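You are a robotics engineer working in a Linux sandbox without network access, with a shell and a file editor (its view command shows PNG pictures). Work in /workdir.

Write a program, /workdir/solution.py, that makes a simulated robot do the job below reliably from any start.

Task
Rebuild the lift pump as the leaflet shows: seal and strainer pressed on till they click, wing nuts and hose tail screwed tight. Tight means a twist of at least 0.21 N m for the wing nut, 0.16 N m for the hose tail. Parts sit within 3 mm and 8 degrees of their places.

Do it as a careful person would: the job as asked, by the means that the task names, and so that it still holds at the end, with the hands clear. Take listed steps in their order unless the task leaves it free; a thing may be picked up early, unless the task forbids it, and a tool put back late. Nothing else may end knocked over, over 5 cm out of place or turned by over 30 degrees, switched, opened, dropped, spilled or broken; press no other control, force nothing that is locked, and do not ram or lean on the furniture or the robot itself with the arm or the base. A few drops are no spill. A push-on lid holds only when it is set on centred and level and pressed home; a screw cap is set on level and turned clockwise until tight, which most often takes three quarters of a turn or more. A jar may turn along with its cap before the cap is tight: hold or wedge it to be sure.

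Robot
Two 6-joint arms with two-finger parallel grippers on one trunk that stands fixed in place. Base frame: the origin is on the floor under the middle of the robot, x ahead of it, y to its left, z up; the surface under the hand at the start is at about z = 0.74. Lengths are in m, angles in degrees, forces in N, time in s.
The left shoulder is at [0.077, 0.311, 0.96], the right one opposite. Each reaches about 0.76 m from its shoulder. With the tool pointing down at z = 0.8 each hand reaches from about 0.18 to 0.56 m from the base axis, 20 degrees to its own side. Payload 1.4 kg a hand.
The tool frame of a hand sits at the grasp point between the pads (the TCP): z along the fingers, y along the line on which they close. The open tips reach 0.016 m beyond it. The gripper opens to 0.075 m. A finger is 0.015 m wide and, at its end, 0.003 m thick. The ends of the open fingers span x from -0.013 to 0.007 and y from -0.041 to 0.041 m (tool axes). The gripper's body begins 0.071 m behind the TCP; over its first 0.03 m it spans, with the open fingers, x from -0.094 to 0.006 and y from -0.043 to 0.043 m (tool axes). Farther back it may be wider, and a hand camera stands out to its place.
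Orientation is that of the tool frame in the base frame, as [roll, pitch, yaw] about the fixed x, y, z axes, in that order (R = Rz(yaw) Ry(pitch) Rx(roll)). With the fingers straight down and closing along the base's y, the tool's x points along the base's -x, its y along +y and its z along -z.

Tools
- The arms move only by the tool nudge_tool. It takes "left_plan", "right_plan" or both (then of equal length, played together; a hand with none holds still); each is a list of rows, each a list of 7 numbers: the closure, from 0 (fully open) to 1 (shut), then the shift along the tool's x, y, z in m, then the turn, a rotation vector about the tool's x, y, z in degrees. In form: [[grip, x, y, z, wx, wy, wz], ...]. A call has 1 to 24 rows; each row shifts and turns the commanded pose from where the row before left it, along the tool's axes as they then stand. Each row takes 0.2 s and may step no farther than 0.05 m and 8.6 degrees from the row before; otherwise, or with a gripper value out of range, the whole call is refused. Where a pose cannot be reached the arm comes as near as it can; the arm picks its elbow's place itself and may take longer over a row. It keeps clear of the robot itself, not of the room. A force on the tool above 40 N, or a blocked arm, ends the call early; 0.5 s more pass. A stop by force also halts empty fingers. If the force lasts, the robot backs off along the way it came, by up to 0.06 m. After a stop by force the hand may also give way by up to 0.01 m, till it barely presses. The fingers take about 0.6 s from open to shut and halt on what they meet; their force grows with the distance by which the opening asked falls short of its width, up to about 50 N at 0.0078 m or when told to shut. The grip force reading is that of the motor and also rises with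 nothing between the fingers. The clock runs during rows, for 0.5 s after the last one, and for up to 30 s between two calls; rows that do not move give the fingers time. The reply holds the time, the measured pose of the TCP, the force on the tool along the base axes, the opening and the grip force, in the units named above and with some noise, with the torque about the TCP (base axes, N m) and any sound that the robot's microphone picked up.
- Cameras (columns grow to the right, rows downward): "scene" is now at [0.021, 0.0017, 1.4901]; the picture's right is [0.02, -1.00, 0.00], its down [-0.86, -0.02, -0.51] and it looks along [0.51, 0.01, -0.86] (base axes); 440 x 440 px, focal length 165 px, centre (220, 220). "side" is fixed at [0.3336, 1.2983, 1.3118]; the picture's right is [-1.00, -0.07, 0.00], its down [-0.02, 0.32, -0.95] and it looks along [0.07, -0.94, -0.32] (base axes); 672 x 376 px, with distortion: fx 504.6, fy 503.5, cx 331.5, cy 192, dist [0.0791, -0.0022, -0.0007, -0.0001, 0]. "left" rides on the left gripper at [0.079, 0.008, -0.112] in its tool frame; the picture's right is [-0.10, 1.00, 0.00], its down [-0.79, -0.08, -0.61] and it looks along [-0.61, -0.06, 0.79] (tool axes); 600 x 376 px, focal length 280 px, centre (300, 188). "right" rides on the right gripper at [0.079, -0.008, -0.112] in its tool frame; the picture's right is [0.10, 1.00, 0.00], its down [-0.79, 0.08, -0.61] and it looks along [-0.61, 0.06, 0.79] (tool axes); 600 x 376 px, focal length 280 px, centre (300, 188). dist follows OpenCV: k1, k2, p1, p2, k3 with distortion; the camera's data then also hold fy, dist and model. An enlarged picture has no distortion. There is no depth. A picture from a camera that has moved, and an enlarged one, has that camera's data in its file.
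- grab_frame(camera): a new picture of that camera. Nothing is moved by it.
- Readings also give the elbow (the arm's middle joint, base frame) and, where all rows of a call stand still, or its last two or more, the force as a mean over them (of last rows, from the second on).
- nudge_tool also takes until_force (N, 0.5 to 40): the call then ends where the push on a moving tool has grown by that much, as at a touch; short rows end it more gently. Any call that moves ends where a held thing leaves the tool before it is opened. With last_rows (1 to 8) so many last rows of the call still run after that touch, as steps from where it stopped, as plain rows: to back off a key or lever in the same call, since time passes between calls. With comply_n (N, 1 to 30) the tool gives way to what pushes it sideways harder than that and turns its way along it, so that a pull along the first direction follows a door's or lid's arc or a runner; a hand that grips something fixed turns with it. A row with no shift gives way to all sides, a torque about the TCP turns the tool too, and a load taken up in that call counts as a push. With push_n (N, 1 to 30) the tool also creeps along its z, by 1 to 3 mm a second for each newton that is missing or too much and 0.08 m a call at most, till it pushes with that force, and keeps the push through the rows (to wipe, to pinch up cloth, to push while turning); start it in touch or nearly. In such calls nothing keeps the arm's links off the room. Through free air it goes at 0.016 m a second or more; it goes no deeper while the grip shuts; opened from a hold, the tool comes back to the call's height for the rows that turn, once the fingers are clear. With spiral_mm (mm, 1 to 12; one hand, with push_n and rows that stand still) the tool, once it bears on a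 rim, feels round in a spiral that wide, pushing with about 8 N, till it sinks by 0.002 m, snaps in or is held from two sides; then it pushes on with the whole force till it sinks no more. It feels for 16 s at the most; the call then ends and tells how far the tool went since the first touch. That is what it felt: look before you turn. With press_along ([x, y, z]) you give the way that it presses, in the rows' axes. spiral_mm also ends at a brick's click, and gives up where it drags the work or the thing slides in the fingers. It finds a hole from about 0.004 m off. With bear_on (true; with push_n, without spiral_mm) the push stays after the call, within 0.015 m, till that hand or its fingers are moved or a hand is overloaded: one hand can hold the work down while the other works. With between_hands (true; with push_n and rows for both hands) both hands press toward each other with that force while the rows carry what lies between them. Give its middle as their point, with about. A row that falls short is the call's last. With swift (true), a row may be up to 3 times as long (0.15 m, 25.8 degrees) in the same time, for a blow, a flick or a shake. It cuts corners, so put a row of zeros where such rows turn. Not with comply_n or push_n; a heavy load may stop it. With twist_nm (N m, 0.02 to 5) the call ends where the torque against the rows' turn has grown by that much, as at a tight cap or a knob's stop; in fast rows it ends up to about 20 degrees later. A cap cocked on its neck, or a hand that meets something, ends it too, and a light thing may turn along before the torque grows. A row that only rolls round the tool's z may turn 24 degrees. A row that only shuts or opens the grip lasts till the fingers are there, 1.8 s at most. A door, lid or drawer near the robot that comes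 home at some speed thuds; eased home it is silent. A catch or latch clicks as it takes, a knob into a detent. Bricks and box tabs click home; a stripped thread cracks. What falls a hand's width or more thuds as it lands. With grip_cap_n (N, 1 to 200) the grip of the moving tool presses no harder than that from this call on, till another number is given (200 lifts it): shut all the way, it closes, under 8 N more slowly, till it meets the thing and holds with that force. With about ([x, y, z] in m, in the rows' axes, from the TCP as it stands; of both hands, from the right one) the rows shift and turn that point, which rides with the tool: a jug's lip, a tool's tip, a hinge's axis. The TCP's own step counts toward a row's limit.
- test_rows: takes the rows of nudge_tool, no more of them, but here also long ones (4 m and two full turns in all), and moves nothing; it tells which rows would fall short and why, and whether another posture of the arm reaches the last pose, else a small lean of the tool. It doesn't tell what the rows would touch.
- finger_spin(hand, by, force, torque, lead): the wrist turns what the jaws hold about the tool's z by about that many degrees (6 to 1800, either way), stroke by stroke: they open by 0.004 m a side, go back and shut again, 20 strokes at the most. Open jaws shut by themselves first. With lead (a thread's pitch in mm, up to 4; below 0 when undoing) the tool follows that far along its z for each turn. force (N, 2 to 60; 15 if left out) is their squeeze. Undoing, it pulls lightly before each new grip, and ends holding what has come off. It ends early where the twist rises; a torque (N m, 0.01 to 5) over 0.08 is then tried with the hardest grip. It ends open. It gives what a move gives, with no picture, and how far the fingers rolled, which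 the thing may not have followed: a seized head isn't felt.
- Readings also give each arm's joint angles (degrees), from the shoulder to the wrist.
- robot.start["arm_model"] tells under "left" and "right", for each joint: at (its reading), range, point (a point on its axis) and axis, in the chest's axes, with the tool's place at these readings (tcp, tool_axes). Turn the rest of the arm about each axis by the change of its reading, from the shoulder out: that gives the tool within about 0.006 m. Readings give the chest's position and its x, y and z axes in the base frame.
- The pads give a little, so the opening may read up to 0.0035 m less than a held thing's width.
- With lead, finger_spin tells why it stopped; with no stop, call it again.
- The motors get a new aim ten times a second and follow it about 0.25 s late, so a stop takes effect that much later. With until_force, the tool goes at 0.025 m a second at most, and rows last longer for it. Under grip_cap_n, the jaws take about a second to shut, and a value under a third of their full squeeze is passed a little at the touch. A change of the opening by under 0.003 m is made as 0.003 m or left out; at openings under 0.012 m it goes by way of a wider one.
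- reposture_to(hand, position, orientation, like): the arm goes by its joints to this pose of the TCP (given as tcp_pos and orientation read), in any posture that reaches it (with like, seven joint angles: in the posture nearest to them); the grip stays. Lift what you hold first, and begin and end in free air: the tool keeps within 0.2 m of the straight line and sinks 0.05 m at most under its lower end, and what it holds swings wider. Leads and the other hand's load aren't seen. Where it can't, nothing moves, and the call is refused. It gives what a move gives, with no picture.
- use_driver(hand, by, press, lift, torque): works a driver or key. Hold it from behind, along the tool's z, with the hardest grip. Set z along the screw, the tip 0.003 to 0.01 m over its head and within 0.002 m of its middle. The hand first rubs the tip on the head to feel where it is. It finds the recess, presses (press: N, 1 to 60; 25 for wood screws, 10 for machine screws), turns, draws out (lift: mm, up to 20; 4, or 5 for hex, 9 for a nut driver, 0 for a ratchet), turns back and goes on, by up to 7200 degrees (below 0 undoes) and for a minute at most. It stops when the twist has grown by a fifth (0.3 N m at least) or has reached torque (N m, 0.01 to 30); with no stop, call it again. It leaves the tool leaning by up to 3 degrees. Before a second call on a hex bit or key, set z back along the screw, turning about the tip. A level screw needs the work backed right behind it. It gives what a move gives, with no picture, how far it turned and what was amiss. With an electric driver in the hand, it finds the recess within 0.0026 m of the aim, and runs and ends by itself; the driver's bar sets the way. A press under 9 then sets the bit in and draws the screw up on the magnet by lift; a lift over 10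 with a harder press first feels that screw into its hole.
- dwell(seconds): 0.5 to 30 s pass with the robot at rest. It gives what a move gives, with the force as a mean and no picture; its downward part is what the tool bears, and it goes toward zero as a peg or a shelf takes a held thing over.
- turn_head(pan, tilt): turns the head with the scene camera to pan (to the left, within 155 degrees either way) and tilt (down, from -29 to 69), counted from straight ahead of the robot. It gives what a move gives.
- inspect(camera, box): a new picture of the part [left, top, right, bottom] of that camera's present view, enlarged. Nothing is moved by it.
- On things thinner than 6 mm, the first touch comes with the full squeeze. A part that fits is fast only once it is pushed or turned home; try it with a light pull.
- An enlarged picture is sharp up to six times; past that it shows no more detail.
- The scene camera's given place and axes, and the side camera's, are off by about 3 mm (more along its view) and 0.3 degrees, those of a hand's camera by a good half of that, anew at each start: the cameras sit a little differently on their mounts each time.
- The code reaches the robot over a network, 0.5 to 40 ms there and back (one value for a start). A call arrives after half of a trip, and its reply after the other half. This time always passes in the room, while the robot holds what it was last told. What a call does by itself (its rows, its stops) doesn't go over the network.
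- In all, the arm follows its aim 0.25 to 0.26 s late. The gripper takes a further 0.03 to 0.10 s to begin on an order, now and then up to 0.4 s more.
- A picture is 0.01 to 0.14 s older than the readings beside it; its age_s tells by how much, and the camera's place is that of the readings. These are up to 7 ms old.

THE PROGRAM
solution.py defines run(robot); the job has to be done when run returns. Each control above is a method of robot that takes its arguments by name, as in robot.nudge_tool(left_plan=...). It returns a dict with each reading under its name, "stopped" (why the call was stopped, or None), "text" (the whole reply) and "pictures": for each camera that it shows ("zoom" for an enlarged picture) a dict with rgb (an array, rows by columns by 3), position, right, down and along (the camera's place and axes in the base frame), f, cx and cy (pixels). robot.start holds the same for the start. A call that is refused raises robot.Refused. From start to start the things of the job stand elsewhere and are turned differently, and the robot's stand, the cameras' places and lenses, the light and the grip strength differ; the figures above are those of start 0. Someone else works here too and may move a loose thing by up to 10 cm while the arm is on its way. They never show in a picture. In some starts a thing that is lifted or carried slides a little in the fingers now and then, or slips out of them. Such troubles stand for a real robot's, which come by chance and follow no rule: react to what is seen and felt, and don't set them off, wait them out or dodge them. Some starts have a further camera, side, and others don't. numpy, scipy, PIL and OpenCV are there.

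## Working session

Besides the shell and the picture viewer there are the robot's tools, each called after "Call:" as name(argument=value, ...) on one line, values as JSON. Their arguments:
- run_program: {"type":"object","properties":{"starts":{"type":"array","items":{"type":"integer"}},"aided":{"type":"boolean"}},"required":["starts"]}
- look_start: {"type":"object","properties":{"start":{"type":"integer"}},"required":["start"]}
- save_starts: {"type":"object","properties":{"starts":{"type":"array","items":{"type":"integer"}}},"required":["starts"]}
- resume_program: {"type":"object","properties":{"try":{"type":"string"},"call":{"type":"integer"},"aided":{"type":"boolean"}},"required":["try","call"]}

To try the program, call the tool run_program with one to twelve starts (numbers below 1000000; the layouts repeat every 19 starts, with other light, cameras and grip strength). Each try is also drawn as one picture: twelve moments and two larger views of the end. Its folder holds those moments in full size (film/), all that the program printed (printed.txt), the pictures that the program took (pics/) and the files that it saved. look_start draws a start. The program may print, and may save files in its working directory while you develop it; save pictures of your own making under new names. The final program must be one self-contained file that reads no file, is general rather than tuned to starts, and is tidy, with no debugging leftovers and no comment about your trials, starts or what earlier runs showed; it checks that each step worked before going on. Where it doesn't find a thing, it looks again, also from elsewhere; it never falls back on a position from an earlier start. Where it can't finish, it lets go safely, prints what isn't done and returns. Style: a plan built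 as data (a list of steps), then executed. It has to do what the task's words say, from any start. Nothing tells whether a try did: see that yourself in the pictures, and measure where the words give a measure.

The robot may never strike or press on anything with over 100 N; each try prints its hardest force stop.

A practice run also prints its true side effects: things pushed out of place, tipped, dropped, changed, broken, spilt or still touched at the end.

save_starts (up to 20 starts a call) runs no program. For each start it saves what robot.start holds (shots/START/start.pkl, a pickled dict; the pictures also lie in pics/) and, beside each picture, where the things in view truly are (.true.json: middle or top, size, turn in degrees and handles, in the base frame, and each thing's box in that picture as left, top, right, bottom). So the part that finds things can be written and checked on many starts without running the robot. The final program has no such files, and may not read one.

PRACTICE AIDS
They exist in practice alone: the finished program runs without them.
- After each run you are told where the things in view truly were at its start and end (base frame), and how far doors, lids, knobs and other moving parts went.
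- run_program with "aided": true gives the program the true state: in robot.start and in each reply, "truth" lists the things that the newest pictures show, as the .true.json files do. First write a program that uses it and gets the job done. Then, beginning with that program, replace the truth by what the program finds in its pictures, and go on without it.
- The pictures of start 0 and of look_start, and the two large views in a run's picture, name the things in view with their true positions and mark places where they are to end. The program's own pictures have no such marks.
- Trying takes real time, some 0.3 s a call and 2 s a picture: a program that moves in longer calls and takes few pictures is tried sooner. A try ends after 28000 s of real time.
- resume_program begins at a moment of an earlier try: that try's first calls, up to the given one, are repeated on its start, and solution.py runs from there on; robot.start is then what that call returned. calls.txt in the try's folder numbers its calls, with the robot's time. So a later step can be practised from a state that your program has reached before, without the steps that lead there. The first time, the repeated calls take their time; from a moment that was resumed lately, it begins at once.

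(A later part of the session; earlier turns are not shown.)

```bash
cd /workdir; cat runs/009_start6/log.txt; ls runs/009_start6; wc -l dev/*.py
```

```text
[  1   1.8    1]    <nudge_tool {}> stopped=None left joints allow a turn about the tool's z of: [120.0, -120.0]
[  2   3.3    2]    <nudge_tool {}> stopped=None right joints allow a turn about the tool's z of: [120.0, -120.0]
[  5   5.9    5]  learn right True [-0.  0. -0. -0.  0. -0.] mount [-1.8   2.35  0.95] o001_learn
[  7   5.9    6]  learn right True [-1.4   0.7   1.65 -0.62 -0.62  1.29] mount [-1.8   2.34  0.95] o002_learn
[  8   8.3    8]    <nudge_tool {}> stopped=None right joints allow a turn about the tool's z of: [180.0, -60.0]
[ 10   8.3    9]  learn right True [ 1.47 -1.6   0.77  0.01 -0.17 -0.27] mount [-1.78  2.35  0.92] o003_learn
[ 13  10.7   12]  learn right True [ 1.14 -1.84 -1.94  0.08  0.03 -0.23] mount [-1.78  2.36  0.92] o004_learn
[ 14  13.1   13]    <nudge_tool {}> stopped=None right joints allow a turn about the tool's z of: [60.0, -180.0]
[ 16  13.1   15]  learn right True [ 0.34 -1.3   0.21 -0.04  0.04 -0.19] mount [-1.82  2.33  1.03] o005_learn
[ 16  13.1   15] keys ['chest axes', 'chest position', 'head pan, tilt', 'left_elbow', 'left_gripper_force', 'left_joint angles', 'left_opening', 'left_orientation', 'left_tcp_pos', 'left_wrist_force', 'left_wrist_torque', 'pictures', "right joints allow a turn about the tool's z of", 'right_elbow', 'right_gripper_force', 'right_joint angles', 'right_opening', 'right_orientation', 'right_tcp_pos', 'right_wrist_force', 'right_wrist_torque', 'stopped', 'text', 'time_s', 'truth']
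[ 16  13.1   15] time_s: 13.1
left_tcp_pos: [0.2899, 0.3706, 0.9845]
left_orientation: [179.8, 15.4, -163.2]
left_wrist_force: [0.2, -0.1, 2.1]
left_wrist_torque: [0.04, -0.02, 0.04]
left_opening: 0.075
left_gripper_force: 0.0
left_joint angles: [-16.9, -11.6, 0.0, 113.2, 63.0, 90.2, -0.1]
left_elbow: [0.0291, 0.2898, 1.2189]
right_tcp_pos: [0.371, 0.0267, 0.9067]
right_orientation: [179.2, 14.6, 167.3]
right_wrist_force: [-4.7, -6.0, -2.4]
right_wrist_torque: [0.07, -0.02, 0.05]
right_opening: 0.075
right_gripper_force: 0.0
right_joint angles: [46.2, 39.2, 0.0, 67.4, 65.0, 102.0, 57.9]
right_elbow: [0.189, -0.1649, 1.1651]
right joints allow a turn about the tool's z of: [60.0, -180.0]
chest position: [0.0, 0.0001, 0.9599]
chest axes: [[1.0, 0.0, 0.0], [0.0, 1.0, 0.0], [0.0, 0.0, 1.0]]
head pan, tilt: [-1.8, 64.2]
[ 20  16.9   18]  learn right True [-0.08 -0.05 -0.72  0.04  0.04 -0.06] mount [-1.82  2.33  1.05] o006_learn
[ 22  20.2   20] settle [-0.25 -0.06  0.23 -0.28  0.07 -0.15] [ 0.01  0.22 -0.4  -0.35  0.15  0.06]
[ 23  21.0   21] tilt 0 dz 3 at [-0.34 -0.35  2.87  0.23  0.01  0.15] lag [ 0.2   0.67 -0.4   0.27  0.47  0.39] F [0.3, -0.2, 0.5] [0.02, 0.03, -0.02]
[ 24  21.7   21] tilt 0 dz 1 at [-1.12 -1.07  0.08 -0.14  0.26  0.24] lag [ 0.15  0.41 -0.19 -0.09  0.29  0.44] F [-4.6, -4.8, 0.5] [0.04, -0.03, 0.02]
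[ 25  22.4   23] tilt 0 dz -1 at [-0.72 -0.67  0.17  0.04  0.14  0.15] lag [ 0.18  0.72 -0.2  -0.18  0.38  0.37] F [0.6, -0.5, 1.4] [0.02, 0.05, 0.03]
[ 26  23.1   25] tilt 0 dz -3 at [-0.72 -0.67 -0.03  0.04  0.14  0.15] lag [ 0.18  0.92 -0.12 -0.46  0.38  0.37] F [-0.2, -1.4, 2.0] [0.04, 0.0, -0.02]
[ 27  23.9   27] tilt 0 dz -5 at [-0.62 -0.67 -0.23  0.04  0.14  0.15] lag [ 0.19  1.11 -0.01 -0.76  0.38  0.38] F [0.0, 0.1, 2.9] [0.07, -0.05, 0.03]
[ 28  24.6   29] tilt 0 dz -8 at [-0.62 -0.67 -0.33  0.04  0.14  0.15] lag [ 0.2   1.44  0.11 -1.21  0.38  0.38] F [-2.2, -1.3, 5.1] [0.01, -0.04, 0.04]
[ 29  25.3   31] tilt 0 dz -12 at [-0.82 -0.88 -0.63  0.04  0.14  0.15] lag [ 0.21  1.92  0.14 -1.73  0.38  0.4 ] F [0.8, -0.9, 7.5] [0.02, -0.02, 0.04]
[ 30  26.1   33] tilt 0 dz -16 at [-0.82 -0.88 -0.73  0.04  0.14  0.15] lag [ 0.21  2.38  0.27 -2.32  0.38  0.4 ] F [-0.9, -0.6, 8.6] [0.06, -0.05, 0.0]
[ 31  26.8   35] tilt 0 dz -20 at [-0.82 -0.88 -0.93  0.04  0.14  0.15] lag [ 0.22  2.83  0.39 -2.89  0.38  0.41] F [-0.8, -2.2, 9.2] [0.03, -0.11, 0.02]
[ 33  26.8   36]  learn right True [ 0.1   0.4   0.85  0.1   0.03 -0.08] mount [-1.83  2.32  1.07] o007_learn
[ 33  26.8   36] seen at [-0.86 -0.56  0.04  0.17  0.19  0.12] q [31.48 49.74 82.7  47.54 89.16  2.22]
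[ 36  31.0   40] settle [-0.15  0.03 -0.28  0.06 -0.02 -0.09] [-0.    0.21 -0.35 -0.3   0.12  0.07]
[ 37  31.8   41] tilt -25 dz 3 at [-0.83 -0.74  3.48 -0.09  0.11  0.09] lag [ 0.18  0.67 -0.35  0.1   0.28  0.35] F [-3.7, -0.8, 3.3] [0.04, -0.06, -0.01]
[ 38  32.5   43] tilt -25 dz 1 at [-0.83 -0.44  3.68 -0.06  0.02  0.09] lag [ 0.14  1.04 -0.41 -0.11  0.3   0.32] F [-1.1, -1.0, 1.6] [0.07, -0.06, -0.03]
[ 39  33.2   45] tilt -25 dz -1 at [-1.03 -0.44  3.38 -0.09  0.11  0.09] lag [ 0.13  1.21 -0.34 -0.45  0.3   0.31] F [0.2, -0.8, 4.2] [0.02, -0.06, 0.02]
[ 40  34.0   48] tilt -25 dz -3 at [-0.93 -0.54  3.28 -0.09  0.11  0.09] lag [ 0.16  1.46 -0.3  -0.74  0.29  0.33] F [-0.9, 0.3, 5.0] [0.08, -0.06, -0.01]
[ 41  34.7   50] tilt -25 dz -5 at [-0.93 -0.44  3.28 -0.09  0.11  0.09] lag [ 0.14  1.73 -0.28 -1.03  0.3   0.32] F [-1.2, -0.5, 4.0] [0.04, -0.03, 0.01]
[ 42  35.4   52] tilt -25 dz -8 at [-0.92 -0.44  3.18 -0.09  0.11  0.09] lag [ 0.15  2.13 -0.27 -1.44  0.3   0.32] F [-1.4, -0.9, 4.9] [0.01, -0.1, -0.01]
[ 43  36.1   54] tilt -25 dz -12 at [-0.81 -0.44  2.68 -0.51  0.49  0.11] lag [ 0.06  2.13  0.39 -2.59  0.08  0.16] F [-0.1, -0.8, 7.4] [0.02, -0.03, 0.02]
[ 44  36.9   56] tilt -25 dz -16 at [-0.71 -0.34  2.58 -0.43  0.52  0.07] lag [ 0.1   2.66  0.42 -3.15  0.17  0.2 ] F [0.7, -0.4, 9.3] [0.06, -0.06, 0.0]
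[ 45  37.6   59] tilt -25 dz -20 at [-0.31 -0.14  2.28 -0.43  0.52  0.07] lag [ 0.1   3.11  0.55 -3.74  0.17  0.19] F [1.0, -1.3, 10.3] [0.03, -0.07, 0.01]
[ 45  37.6   59] seen at [-0.31 -0.14  2.28 -0.43  0.52  0.07] q [20.36 52.62 88.27 64.9  89.6   1.04]
[ 49  41.7   64]  learn right True [-0.64 -0.02 -0.78 -0.06  0.17 -0.07] mount [-1.82  2.31  1.04] o008_learn
[ 55  51.1   70] settle [-1.17  0.5  -0.47  0.07  0.09  0.1 ] [ 0.13 -0.05 -0.24 -0.22  0.01  0.11]
[ 56  51.8   71] tilt 45 dz 3 at [-0.2  -0.21  3.48 -0.18 -0.03  0.03] lag [ 0.2   0.42 -0.11 -0.08  0.14  0.41] F [-0.1, -0.9, 0.7] [-0.02, 0.02, 0.03]
[ 57  52.5   71] tilt 45 dz 1 at [ 0.02  0.28  1.77 -0.18 -0.03  0.03] lag [ 0.15  0.41  0.01 -0.19  0.1   0.38] F [0.2, -1.3, 0.8] [-0.03, 0.04, 0.02]
[ 58  53.3   73] tilt 45 dz -1 at [ 0.82 -0.52  1.48 -0.04 -0.3  -0.07] lag [ 0.28  0.67 -0.18  0.03  0.14  0.4 ] F [-3.2, -2.0, 3.3] [0.0, 0.02, 0.01]
[ 59  54.0   75] tilt 45 dz -3 at [ 1.52  0.48  1.66  0.06 -0.47 -0.06] lag [ 0.21  0.92 -0.06 -0.13  0.08  0.34] F [-0.7, -1.0, 2.0] [-0.03, 0.03, -0.01]
[ 60  54.8   76] tilt 45 dz -5 at [ 3.84  1.88  1.14  0.44 -1.17  0.04] lag [ 0.21  0.84 -0.08  0.77  0.18  0.39] F [-0.3, -0.5, 2.0] [-0.03, -0.03, -0.02]
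[ 61  55.5   78] tilt 45 dz -8 at [ 6.25  3.19  1.31  0.82 -1.87  0.05] lag [ 0.21  1.05 -0.08  1.36  0.2   0.37] F [-0.4, -1.2, 2.8] [0.03, -0.04, 0.01]
[ 62  56.2   81] tilt 45 dz -12 at [ 9.37  5.09  0.68  1.18 -2.69 -0.02] lag [0.14 1.16 0.07 2.   0.06 0.3 ] F [-0.5, -0.6, 3.6] [-0.02, -0.04, 0.01]
[ 63  56.9   83] tilt 45 dz -16 at [12.49  6.39  0.45  1.61 -3.47  0.09] lag [0.21 1.37 0.17 2.59 0.21 0.39] F [-1.3, -0.9, 4.1] [0.0, 0.02, 0.01]
[ 64  57.6   85] tilt 45 dz -20 at [14.91  7.7  -0.08  1.98 -4.29  0.02] lag [0.17 1.61 0.07 3.36 0.11 0.34] F [-1.4, -0.4, 3.9] [0.01, -0.02, -0.02]
[ 66  57.6   86]  learn right True [ 0.37  0.33  0.89  0.13 -0.09 -0.01] mount [-1.82  2.32  1.06] o009_learn
[ 66  57.6   86] seen at [15.39  7.74  0.26  2.18 -4.33  0.05] q [ 26.45  41.13 115.79 -26.96  87.05  -1.36]
[ 69  62.8   92]    <nudge_tool {'until_force': 6}> stopped=stopped in row 2 (right hand): the force on the tool changed by as much as was asked; the commanded pose now lies on the row's line, as far along as the tool got right joints allow a turn about the tool's z of: [120.0, -120.0] | stopped in row 2 (right hand): the force on the tool changed by as much as was asked; the commanded pose now lies on the row's line, as far along as the tool got
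[ 69  62.8   92] until p [398.2 -91.5 772. ] yaw 30 tilt 10 [-2.4, -1.8, 1.3] True
[ 70  63.5   93] still p [398.2 -92.5 771.9] yaw 30 tilt 10 [-1.8, -0.1, 0.0]
[ 71  65.0   97] push p [398.6 -92.1 770.5] yaw 30 tilt 9 [-5.2, -3.5, 10.3]
[ 72  65.8   99] still p [398.6 -92.1 770.5] yaw 30 tilt 9 [-3.7, -2.3, 10.0]
[ 73  66.7  100] up [  2.34   1.17 -22.02  -0.39   0.15  -0.14]
[ 74  67.5  101]    <reposture_to {'hand': 'right'}> stopped=None 
[ 74  67.5  101] up [ 0.    0.63  0.49 -0.21 -0.19 -0.04]
[ 74  67.5  101] probe 0 0 260 6 model 6 every row is in reach
[ 74  67.5  101] probe 0 0 240 6 model 6 every row is in reach
[ 74  67.5  101] probe 0 0 220 7 model 4 every row is in reach
[ 74  67.5  101] probe 0 0 200 7 model 4 every row is in reach
[ 74  67.5  101] probe 0 0 185 7 model 4 every row is in reach
[ 74  67.5  101] probe 0 0 170 8 model -4 right hand would fall short: row 8 (row 8: the arm would meet the robot's body; short by 0.004 m and 0.0 degrees; no clear posture reaches the last pose from he
[ 74  67.5  102] probe -20 0 260 8 model 44 every row is in reach
[ 74  67.5  102] probe -20 0 240 8 model 28 every row is in reach
[ 74  67.5  102] probe -20 0 220 9 model 28 every row is in reach
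[ 74  67.5  102] probe -20 0 200 9 model 18 every row is in reach
[ 74  67.5  102] probe -20 0 185 9 model 18 every row is in reach
[ 74  67.5  102] probe -20 0 170 10 model 9 every row is in reach
[ 74  67.5  102] probe -20 0 160 10 model 2 every row is in reach
[ 74  67.5  102] probe 0 90 260 10 model 26 every row is in reach
[ 74  67.5  102] probe 0 90 240 10 model 11 every row is in reach
[ 74  67.5  102] probe 0 90 220 11 model -9 every row is in reach
[ 74  67.5  103] probe 0 90 200 11 model -29 right hand would fall short: row 11 (row 11: the arm would meet the robot's body; short by 0.009 m and 0.0 degrees; no clear posture reaches the last pose from 
[ 74  67.5  103] probe 20 60 260 6 model 16 every row is in reach
[ 74  67.5  103] probe 20 60 240 6 model -4 every row is in reach
[ 74  67.5  103] probe 20 60 220 7 model -24 right hand would fall short: row 7 (row 7: the arm would meet the robot's body; short by 0.018 m and 0.0 degrees; no clear posture reaches the last pose from he
calls.txt
film
film.png
log.txt
o001_learn.pkl
o001_learn.png
o002_learn.pkl
o002_learn.png
o003_learn.pkl
o003_learn.png
o004_learn.pkl
o004_learn.png
o005_learn.pkl
o005_learn.png
o006_learn.pkl
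o006_learn.png
o007_learn.pkl
o007_learn.png
o008_learn.pkl
o008_learn.png
o009_learn.pkl
o009_learn.png
pics
printed.txt
solution.py
  184 dev/arm.py
  101 dev/base0.py
    9 dev/dog.py
   14 dev/e1.py
   10 dev/e2.py
   31 dev/e3.py
   30 dev/e4.py
   54 dev/e5.py
   52 dev/e6.py
   40 dev/find.py
  228 dev/geo.py
   49 dev/harness.py
   59 dev/job.py
   77 dev/kin.py
   67 dev/kin_old.py
   42 dev/m_parts.py
   29 dev/m_pump.py
  135 dev/models.py
   14 dev/mont.py
   65 dev/off.py
   67 dev/off_old.py
  144 dev/plan.py
   16 dev/truth.py
  143 dev/vis.py
  133 dev/vis_old.py
   35 dev/x1.py
 1828 total
```

```bash
cd /workdir/dev; cat geo.py vis.py kin.py
```

```text
import copy
import functools

import cv2
import numpy as np
from scipy.spatial import ConvexHull
from scipy.spatial.transform import Rotation

EX, EY, EZ = np.eye(3)


# ---------------------------------------------------------------- poses (mm, degrees)

def rot(vec):
    """Rotation matrix of a rotation vector in degrees."""
    return cv2.Rodrigues(np.radians(np.asarray(vec, float)))[0]


def rotvec(R):
    return np.degrees(Rotation.from_matrix(R).as_rotvec())


def pose(p=(0, 0, 0), R=None):
    T = np.eye(4)
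    T[:3, 3] = p
    if R is not None:
        T[:3, :3] = R
    return T


def spin(angle):
    return pose(R=rot(EZ * angle))


def inv(T):
    return pose(-T[:3, :3].T @ T[:3, 3], T[:3, :3].T)


def apply(T, P):
    return np.asarray(P, float) @ T[:3, :3].T + T[:3, 3]


def shifted(T, d):
    return pose(T[:3, 3] + d, T[:3, :3])


def moved(T, d):
    """T shifted by d[:3] and turned by d[3:] about its own origin, both along the outer axes."""
    return pose(T[:3, 3] + d[:3], rot(d[3:]) @ T[:3, :3])


def gap(A, B):
    """The d for which moved(A, d) is B."""
    return np.r_[B[:3, 3] - A[:3, 3], rotvec(B[:3, :3] @ A[:3, :3].T)]


def norm(v):
    return np.linalg.norm(v, axis=-1)


def unit(v):
    return v / np.maximum(norm(v), 1e-12)[..., None]


def wrap(angle, period=360.0):
    return (angle + period / 2) % period - period / 2


def polar(r, angle, z=0.0):
    return np.array([r * np.cos(np.radians(angle)), r * np.sin(np.radians(angle)), z])


def bearing(v):
    return np.degrees(np.arctan2(v[1], v[0]))


def angle_between(a, b):
    return np.degrees(np.arccos(np.clip(unit(a) @ unit(b), -1, 1)))


def upright(T):
    """T with the smallest turn that sets its z axis vertical."""
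    z = T[:3, 2]
    return pose(T[:3, 3], rot(unit(np.cross(z, EZ) + 1e-9 * EX) * angle_between(z, EZ)) @ T[:3, :3])


# ---------------------------------------------------------------- solids

class Lathe:
    """Solid of revolution about a vertical axis; the profile (r, z) runs anticlockwise."""

    def __init__(self, profile, at=(0, 0), rings=None):
        self.a = np.array(profile, float)
        self.b = np.roll(self.a, -1, 0)
        self.at = np.array([at[0], at[1], 0.0])
        self.rings = range(len(self.a)) if rings is None else rings

    def edges(self, eye, step):
        """Points and tangents along the rims and along the outline seen from eye."""
        e = eye - self.at
        P, D = [], []
        for r, z in self.a[list(self.rings)]:
            if r > 0:
                t = np.linspace(0, 2 * np.pi, max(12, int(2 * np.pi * r / step)), endpoint=False)
                P.append(np.c_[r * np.cos(t), r * np.sin(t), z + 0 * t])
                D.append(np.c_[-np.sin(t), np.cos(t), 0 * t])
        for (r0, z0), (r1, z1) in zip(self.a, self.b):
            if z1 - z0 > 0.9 and max(r0, r1) > 0:
                c = (r0 + (r1 - r0) / (z1 - z0) * (e[2] - z0)) / max(np.hypot(e[0], e[1]), 1e-6)
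                n = max(1, int((z1 - z0) / step))
                s = (np.arange(n)[:, None] + 0.5) / n
                for side in (-1, 1) if abs(c) < 1 else ():
                    t = bearing(e) + side * np.degrees(np.arccos(c))
                    p, q = polar(r0, t, z0), polar(r1, t, z1)
                    P.append(p + s * (q - p))
                    D.append(np.tile(unit(q - p), (n, 1)))
        if not P:
            return np.zeros((0, 3)), np.zeros((0, 3))
        return np.vstack(P) + self.at, np.vstack(D)

    def blocks(self, P, U, near):
        """Whether the rays from P along U meet the surface beyond the distance near."""
        P = P - self.at
        hit = np.zeros(len(P), bool)
        uu, pu, pp = (U[:, :2] ** 2).sum(1), (P[:, :2] * U[:, :2]).sum(1), (P[:, :2] ** 2).sum(1)
        with np.errstate(all='ignore'):
            for (r0, z0), (r1, z1) in zip(self.a, self.b):
                if abs(z1 - z0) < 1e-6:
                    t = (z0 - P[:, 2]) / U[:, 2]
                    r = np.sqrt(pp + 2 * t * pu + t * t * uu)
                    hit |= (t > near) & (r >= min(r0, r1)) & (r <= max(r0, r1))
                elif max(r0, r1) > 0:
                    k = (r1 - r0) / (z1 - z0)
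                    m, n = r0 + k * (P[:, 2] - z0), k * U[:, 2]
                    A, B = uu - n * n, pu - m * n
                    root = np.sqrt(B * B - A * (pp - m * m))
                    for t in ((-B - root) / A, (-B + root) / A):
                        z = P[:, 2] + t * U[:, 2]
                        hit |= (t > near) & (z >= min(z0, z1)) & (z <= max(z0, z1))
        return hit

    def distance(self, P):
        """Signed distance, below zero inside."""
        Q = np.c_[norm(P[:, :2] - self.at[:2]) + 1e-9, P[:, 2]][:, None] - self.a
        d = self.b - self.a
        s = np.clip((Q * d).sum(2) / (d * d).sum(1), 0, 1)
        on_axis = (self.a[:, 0] == 0) & (self.b[:, 0] == 0)
        dist = norm(Q - s[..., None] * d)[:, ~on_axis].min(1)
        crosses = (Q[..., 1] >= 0) != (Q[..., 1] >= d[:, 1])
        right = (Q[..., 0] * d[:, 1] - Q[..., 1] * d[:, 0]) * d[:, 1] < 0
        return np.where((crosses & right).sum(1) % 2, -dist, dist)


class Wire:
    """A line through some corners, which hides nothing."""

    def __init__(self, corners):
        self.corners = np.array(corners, float)
        self.lines = [(i, i + 1) for i in range(len(corners) - 1)]

    def edges(self, eye, step):
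        P, D = [np.zeros((0, 3))], [np.zeros((0, 3))]
        for i, j in self.lines:
            p, q = self.corners[i], self.corners[j]
            n = int(norm(q - p) / step + 0.4)
            P.append(p + (np.arange(n)[:, None] + 0.5) / max(n, 1) * (q - p))
            D.append(np.tile(unit(q - p), (n, 1)))
        return np.vstack(P), np.vstack(D)

    def blocks(self, P, U, near):
        return np.zeros(len(P), bool)

    def distance(self, P):
        return np.full(len(P), np.inf)


class Convex(Wire):
    """Convex hull of some corners."""

    def __init__(self, corners, drawn=True):
        super().__init__(corners)
        hull = ConvexHull(self.corners)
        self.planes = np.unique(hull.equations.round(6), axis=0)
        self.lines = sorted({tuple(sorted(set(hull.simplices[i]) & set(hull.simplices[j])))
                             for i, near in enumerate(hull.neighbors) for j in near
                             if drawn and hull.equations[i, :3] @ hull.equations[j, :3] < 0.97})

    def blocks(self, P, U, near):
        height, rate = P @ self.planes[:, :3].T + self.planes[:, 3], U @ self.planes[:, :3].T
        t = -height / np.where(np.abs(rate) < 1e-9, 1e-9, rate)
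        enter = np.where(rate <= -1e-9, t, near).max(1)
        return np.where(rate > -1e-9, t, np.inf).min(1) > np.maximum(enter, near)

    def distance(self, P):
        return (P @ self.planes[:, :3].T + self.planes[:, 3]).max(1)


def box(xs, ys, zs, turn=0.0, drawn=True):
    return Convex(apply(spin(turn), [(x, y, z) for x in xs for y in ys for z in zs]), drawn)


def tube(inner, outer, z0, z1, at=(0, 0)):
    return Lathe([(inner, z0), (outer, z0), (outer, z1), (inner, z1)], at)


class Shape:
    """A union of solids."""

    def __init__(self, *solids):
        self.solids = solids

    def distance(self, P):
        return np.min([s.distance(P) for s in self.solids], 0)

    def hides(self, P, eye):
        U = unit(eye - P)
        return np.any([s.blocks(P, U, 0.25) for s in self.solids], 0)

    def visible_edges(self, eye, step, wanted=None):
        found = [s.edges(eye, step) for s in self.solids]
        P, D = np.vstack([p for p, _ in found]), np.vstack([d for _, d in found])
        owner = np.repeat(np.arange(len(found)), [len(p) for p, _ in found])
        keep = np.ones(len(P), bool) if wanted is None else wanted(P)
        keep[keep] = ~self.hides(P[keep], eye)
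        for i, s in enumerate(self.solids):
            others = keep & (owner != i)
            keep[others] = s.distance(P[others]) > 0.05
        return P[keep], D[keep]


# ---------------------------------------------------------------- pictures and model fitting

class Picture:
    """An image with its pinhole model; at is the camera's pose in the frame that is worked in."""

    def __init__(self, shot, at):
        self.f, self.c, self.at = shot['f'], np.array([shot['cx'], shot['cy']]) - 0.5, at
        self.size = np.array(shot['rgb'].shape[1::-1])
        self.smooth = cv2.GaussianBlur(shot['rgb'].astype(np.float32), (0, 0), 0.8)

    def placed(self, at):
        twin = copy.copy(self)
        twin.at = at
        return twin

    def local(self, X):
        return (X - self.at[:3, 3]) @ self.at[:3, :3]

    def project(self, X):
        X = self.local(X)
        return self.f * X[..., :2] / np.maximum(X[..., 2:], 1.0) + self.c

    def ray(self, uv):
        return np.r_[(uv - self.c) / self.f, 1] @ self.at[:3, :3].T

    def contains(self, X, margin=3):
        uv = self.project(X)
        return (self.local(X)[..., 2] > 30) & np.all((uv > margin) & (uv < self.size - 1 - margin), -1)

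    def sample(self, uv):
        uv = uv.astype(np.float32)
        return cv2.remap(self.smooth, uv[..., 0], uv[..., 1], cv2.INTER_LINEAR, borderMode=cv2.BORDER_REPLICATE)

    def outline(self, shape, T, others=(), spacing=7):
        """The shape's visible edge points (own frame) and their normals in the image."""
        eye = (inv(T) @ self.at)[:3, 3]
        P, D = shape.visible_edges(eye, max(0.4, spacing * norm(eye) / self.f), lambda P: self.contains(apply(T, P)))
        for other, To in others:
            free = ~other.hides(apply(inv(To) @ T, P), (inv(To) @ self.at)[:3, 3])
            P, D = P[free], D[free]
        t = unit(self.project(apply(T, P + 0.01 * D)) - self.project(apply(T, P)))
        return P, t[:, ::-1] * [-1, 1]

    def edges_near(self, uv, n, reach):
        """Offsets along the normals n, and strengths, of the three best edges within reach."""
        s = np.arange(-reach - 2, reach + 3)
        line = uv[:, None] + s[:, None] * n[:, None]
        side = 1.5 * (n[:, ::-1] * [-1, 1])[:, None]
        colour = (self.sample(line) + self.sample(line + side) + self.sample(line - side)) / 3
        slope = norm(colour[:, 2:] - colour[:, :-2]) / 2
        a, b, c = slope[:, :-2], slope[:, 1:-1], slope[:, 2:]
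        peak = np.where((b > a) & (b >= c), b, 0)
        offset = s[2:-2] + 0.5 * (a - c) / np.minimum(a - 2 * b + c, -1e-6)
        best = np.argsort(-peak * np.exp(-0.5 * (s[2:-2] / reach) ** 2), 1)[:, :3]
        level = np.take_along_axis(norm(colour[:, 2:-2]), best, 1)
        return np.take_along_axis(offset, best, 1), np.take_along_axis(peak, best, 1) / (1.5 + 0.012 * level)

    def responses(self, shrink):
        """Edge response of the shrunken image across eight directions."""
        small = cv2.resize(self.smooth, None, fx=1 / shrink, fy=1 / shrink, interpolation=cv2.INTER_AREA)
        small = np.log(cv2.GaussianBlur(small, (0, 0), 0.7) + 25)
        gy, gx = np.gradient(small, axis=(0, 1))
        xx, xy, yy = (gx * gx).sum(2), (gx * gy).sum(2), (gy * gy).sum(2)
        maps = []
        for a in np.arange(8) * np.pi / 8:
            across = xx * np.cos(a) ** 2 + 2 * xy * np.cos(a) * np.sin(a) + yy * np.sin(a) ** 2
            m = np.maximum(across / (xx + yy + 1e-9) - 0.4, 0) ** 2 / 0.36 * np.tanh(np.sqrt(xx + yy) / 0.07)
            maps.append(cv2.GaussianBlur(m, (0, 0), 0.8))
        maps = np.array(maps)
        return maps - maps.mean(0)


def search(picture, shape, guesses, reach, others=(), shrink=3):
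    """Slide each guessed pose over the picture by up to reach pixels; (score, pose, guess), best first."""
    r = int(reach / shrink) + 1
    maps = np.pad(picture.responses(shrink), ((0, 0), (r + 1, r + 1), (r + 1, r + 1)))
    windows = np.lib.stride_tricks.sliding_window_view(maps, (2 * r + 1, 2 * r + 1), (1, 2))
    found = []
    for T in guesses:
        P, n = picture.outline(shape, T, others, spacing=3 * shrink)
        if len(P) < 8:
            continue
        uv = np.round((picture.project(apply(T, P)) + 0.5) / shrink - 0.5).astype(int) + 1
        direction = np.round(np.arctan2(n[:, 1], n[:, 0]) / (np.pi / 8)).astype(int) % 8
        score = windows[direction, uv[:, 1], uv[:, 0]].sum(0) / (len(P) + 10)
        v, u = np.unravel_index(score.argmax(), score.shape)
        centre = picture.project(apply(T, P.mean(0)))
        a, b = picture.ray(centre), picture.ray(centre + shrink * np.array([u - r, v - r]))
        swing = moved(picture.at, np.r_[0, 0, 0, unit(np.cross(a, b)) * angle_between(a, b)]) @ inv(picture.at)
        found.append((score[v, u], swing @ T, T))
    return sorted(found, key=lambda x: -x[0])


class Fit:
    """Result of fit(): the pose, what the pictures tell about it, and how well they agree."""

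    def __init__(self, T, info, share, count):
        self.T, self.info, self.share, self.count = T, info, share, count


def fit(pictures, shape, T, mean, cov, others=(), reaches=(12, 8, 5, 3, 3)):
    """Pose of shape from its edges in the pictures, from T on, under a Gaussian prior."""
    prior = np.linalg.inv(cov)
    info, share, count = np.zeros((6, 6)), 0.0, 0
    for reach in reaches:
        seen = []
        for picture in pictures:
            P, n = picture.outline(shape, T, others)
            if len(P):
                uv = picture.project(apply(T, P))
                offset, strength = picture.edges_near(uv, n, reach)
                seen.append((picture, P, n, (uv * n).sum(1)[:, None] + offset, strength))
        count = sum(len(s[1]) for s in seen)
        if count < 12:
            return Fit(mean, np.zeros((6, 6)), 0.0, count)
        for width in np.array([0.6, 0.45, 0.33, 0.25]) * reach:
            info, pull, agree = np.zeros((6, 6)), np.zeros(6), 0.0
            for picture, P, n, target, strength in seen:
                X = apply(T, P)
                miss = target - (picture.project(X) * n).sum(1)[:, None]
                weight = np.tanh(strength / 2) ** 2 / (1 + (miss / width) ** 2) ** 2
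                best = weight.argmax(1)[:, None]
                miss, weight = np.take_along_axis(miss, best, 1)[:, 0], np.take_along_axis(weight, best, 1)[:, 0]
                C = picture.local(X)
                g = (picture.f / C[:, 2:] * np.c_[n, -(n * C[:, :2]).sum(1) / C[:, 2]]) @ picture.at[:3, :3].T
                J = np.c_[g, np.radians(np.cross(X - T[:3, 3], g))]
                trust = 1 / (1.0 + len(P) / 100)
                info += trust * (J.T * weight) @ J
                pull += trust * (J.T * weight) @ miss
                agree += weight.sum()
            T = moved(T, np.linalg.solve(info + prior, pull + prior @ gap(T, mean)))
            share = agree / count
    return Fit(T, info, share, count)


def spread(shift, turn, R=np.eye(3)):
    """Covariance of a pose from standard deviations along and about the axes R."""
    cov = np.zeros((6, 6))
    cov[:3, :3] = R @ np.diag(np.square(np.ones(3) * shift)) @ R.T
    cov[3:, 3:] = R @ np.diag(np.square(np.ones(3) * turn)) @ R.T
    return cov


# ---------------------------------------------------------------- arm kinematics

JOINTS = [0, 1, 3, 4, 5, 6]


def camera_pose(shot):
    axes = np.stack([shot['right'], shot['down'], shot['along']], 1)
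    return pose(np.array(shot['position']) * 1000, Rotation.from_matrix(axes).as_matrix())


def read_pose(reply, hand):
    R = Rotation.from_euler('xyz', reply[hand + '_orientation'], degrees=True).as_matrix()
    return pose(np.array(reply[hand + '_tcp_pos']) * 1000, R)


def tool_pose(p, yaw, tilt):
    """Fingers down, leaning by tilt toward the bearing yaw, the camera behind them."""
    return pose(p, rot(EZ * yaw) @ rot(-EY * tilt) @ np.diag([-1.0, 1.0, -1.0]))


class Chain:
    """Kinematics of an arm: a turret, three joints in its plane (as complex numbers), wrist yaw and roll."""

    def __init__(self, start, hand):
        model = start['arm_model'][hand]
        home = np.array(model['at'])[JOINTS]
        points, axes = np.array(model['point'])[JOINTS] * 1000, np.array(model['axis'])[JOINTS]
        self.low, self.high = np.array(model['range'])[JOINTS].T
        self.base = pose(np.array(start['chest position']) * 1000, np.array(start['chest axes']).T) @ pose(points[0])
        wrist = points[5] + axes[5] * ((points[4] - points[5]) @ axes[5])
        x, _, z = apply(spin(-home[0] * axes[0, 2]), np.array([*points[1:4], wrist]) - points[0]).T
        self.shoulder = x[0] + 1j * z[0]
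        self.bones = np.diff(x + 1j * z) * np.exp(1j * np.radians(np.cumsum(home[1:4])))
        self.wrist = np.array(model['tool_axes']) @ (wrist - np.array(model['tcp']) * 1000)

    def knuckles(self, q):
        bones = self.bones * np.exp(-1j * np.radians(np.cumsum(q[1:4])))
        return self.shoulder + np.r_[0, np.cumsum(bones)]

    def forward(self, q):
        wrist = self.knuckles(q)[3]
        R = rot(EY * sum(q[1:4])) @ rot(EX * (q[4] - 90)) @ rot(EZ * q[5])
        return self.base @ spin(q[0]) @ pose((wrist.real, 0, wrist.imag), R) @ pose(-self.wrist)

    def inverse(self, T):
        """Joint angles for one pose or an array of poses; NaN where out of reach."""
        T = inv(self.base) @ T @ pose(self.wrist)
        turret = np.arctan2(T[..., 1, 3], T[..., 0, 3])
        c, s = np.cos(turret)[..., None], np.sin(turret)[..., None]
        X, Y, Z = c * T[..., 0, :] + s * T[..., 1, :], c * T[..., 1, :] - s * T[..., 0, :], T[..., 2, :]
        pitch = np.arctan2(X[..., 2], Z[..., 2]) % (2 * np.pi)
        span = X[..., 3] + 1j * Z[..., 3] - self.shoulder - self.bones[2] * np.exp(-1j * pitch)
        a, b = self.bones[:2]
        with np.errstate(invalid='ignore'):
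            upper = np.angle(span) + np.arccos((abs(span) ** 2 + abs(a) ** 2 - abs(b) ** 2) / (2 * abs(span) * abs(a)))
            fore = np.angle(span - abs(a) * np.exp(1j * upper))
            first, second = np.angle(a) - upper, np.angle(b) - fore
            return np.degrees(np.stack([turret, first, second - first, pitch - second,
                                        np.arccos(Y[..., 2]), np.arctan2(Y[..., 0], Y[..., 1])], -1))

    def leeway(self, q):
        """Degrees to the nearest joint limit, the stretched elbow included."""
        stretched = np.degrees(np.angle(self.bones[1] / self.bones[0]))
        room = np.minimum(q - self.low, self.high - q).min(-1)
        return np.nan_to_num(np.minimum(room, (q[..., 2] - stretched - 15) / 2), nan=-99)

    def load(self, q):
        """Rough torques of gravity about the joints, in N m."""
        T = inv(self.base @ spin(q[0])) @ self.forward(q)
        r = self.knuckles(q).real
        hand = apply(T, (-35, 0, -100))
        masses, reach = np.array([1.5, 1.0, 0.85, 0.75]), np.r_[(r[:-1] + r[1:]) / 2, hand[0]]
        torque = 0.75 * np.cross(hand - (r[3], 0, hand[2]), -EZ)
        return 0.00981 * np.r_[0, [masses[i:] @ (reach[i:] - r[i]) for i in range(3)],
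                               torque @ rot(EY * sum(q[1:4]))[:, 0], torque @ T[:3, 2]]
```

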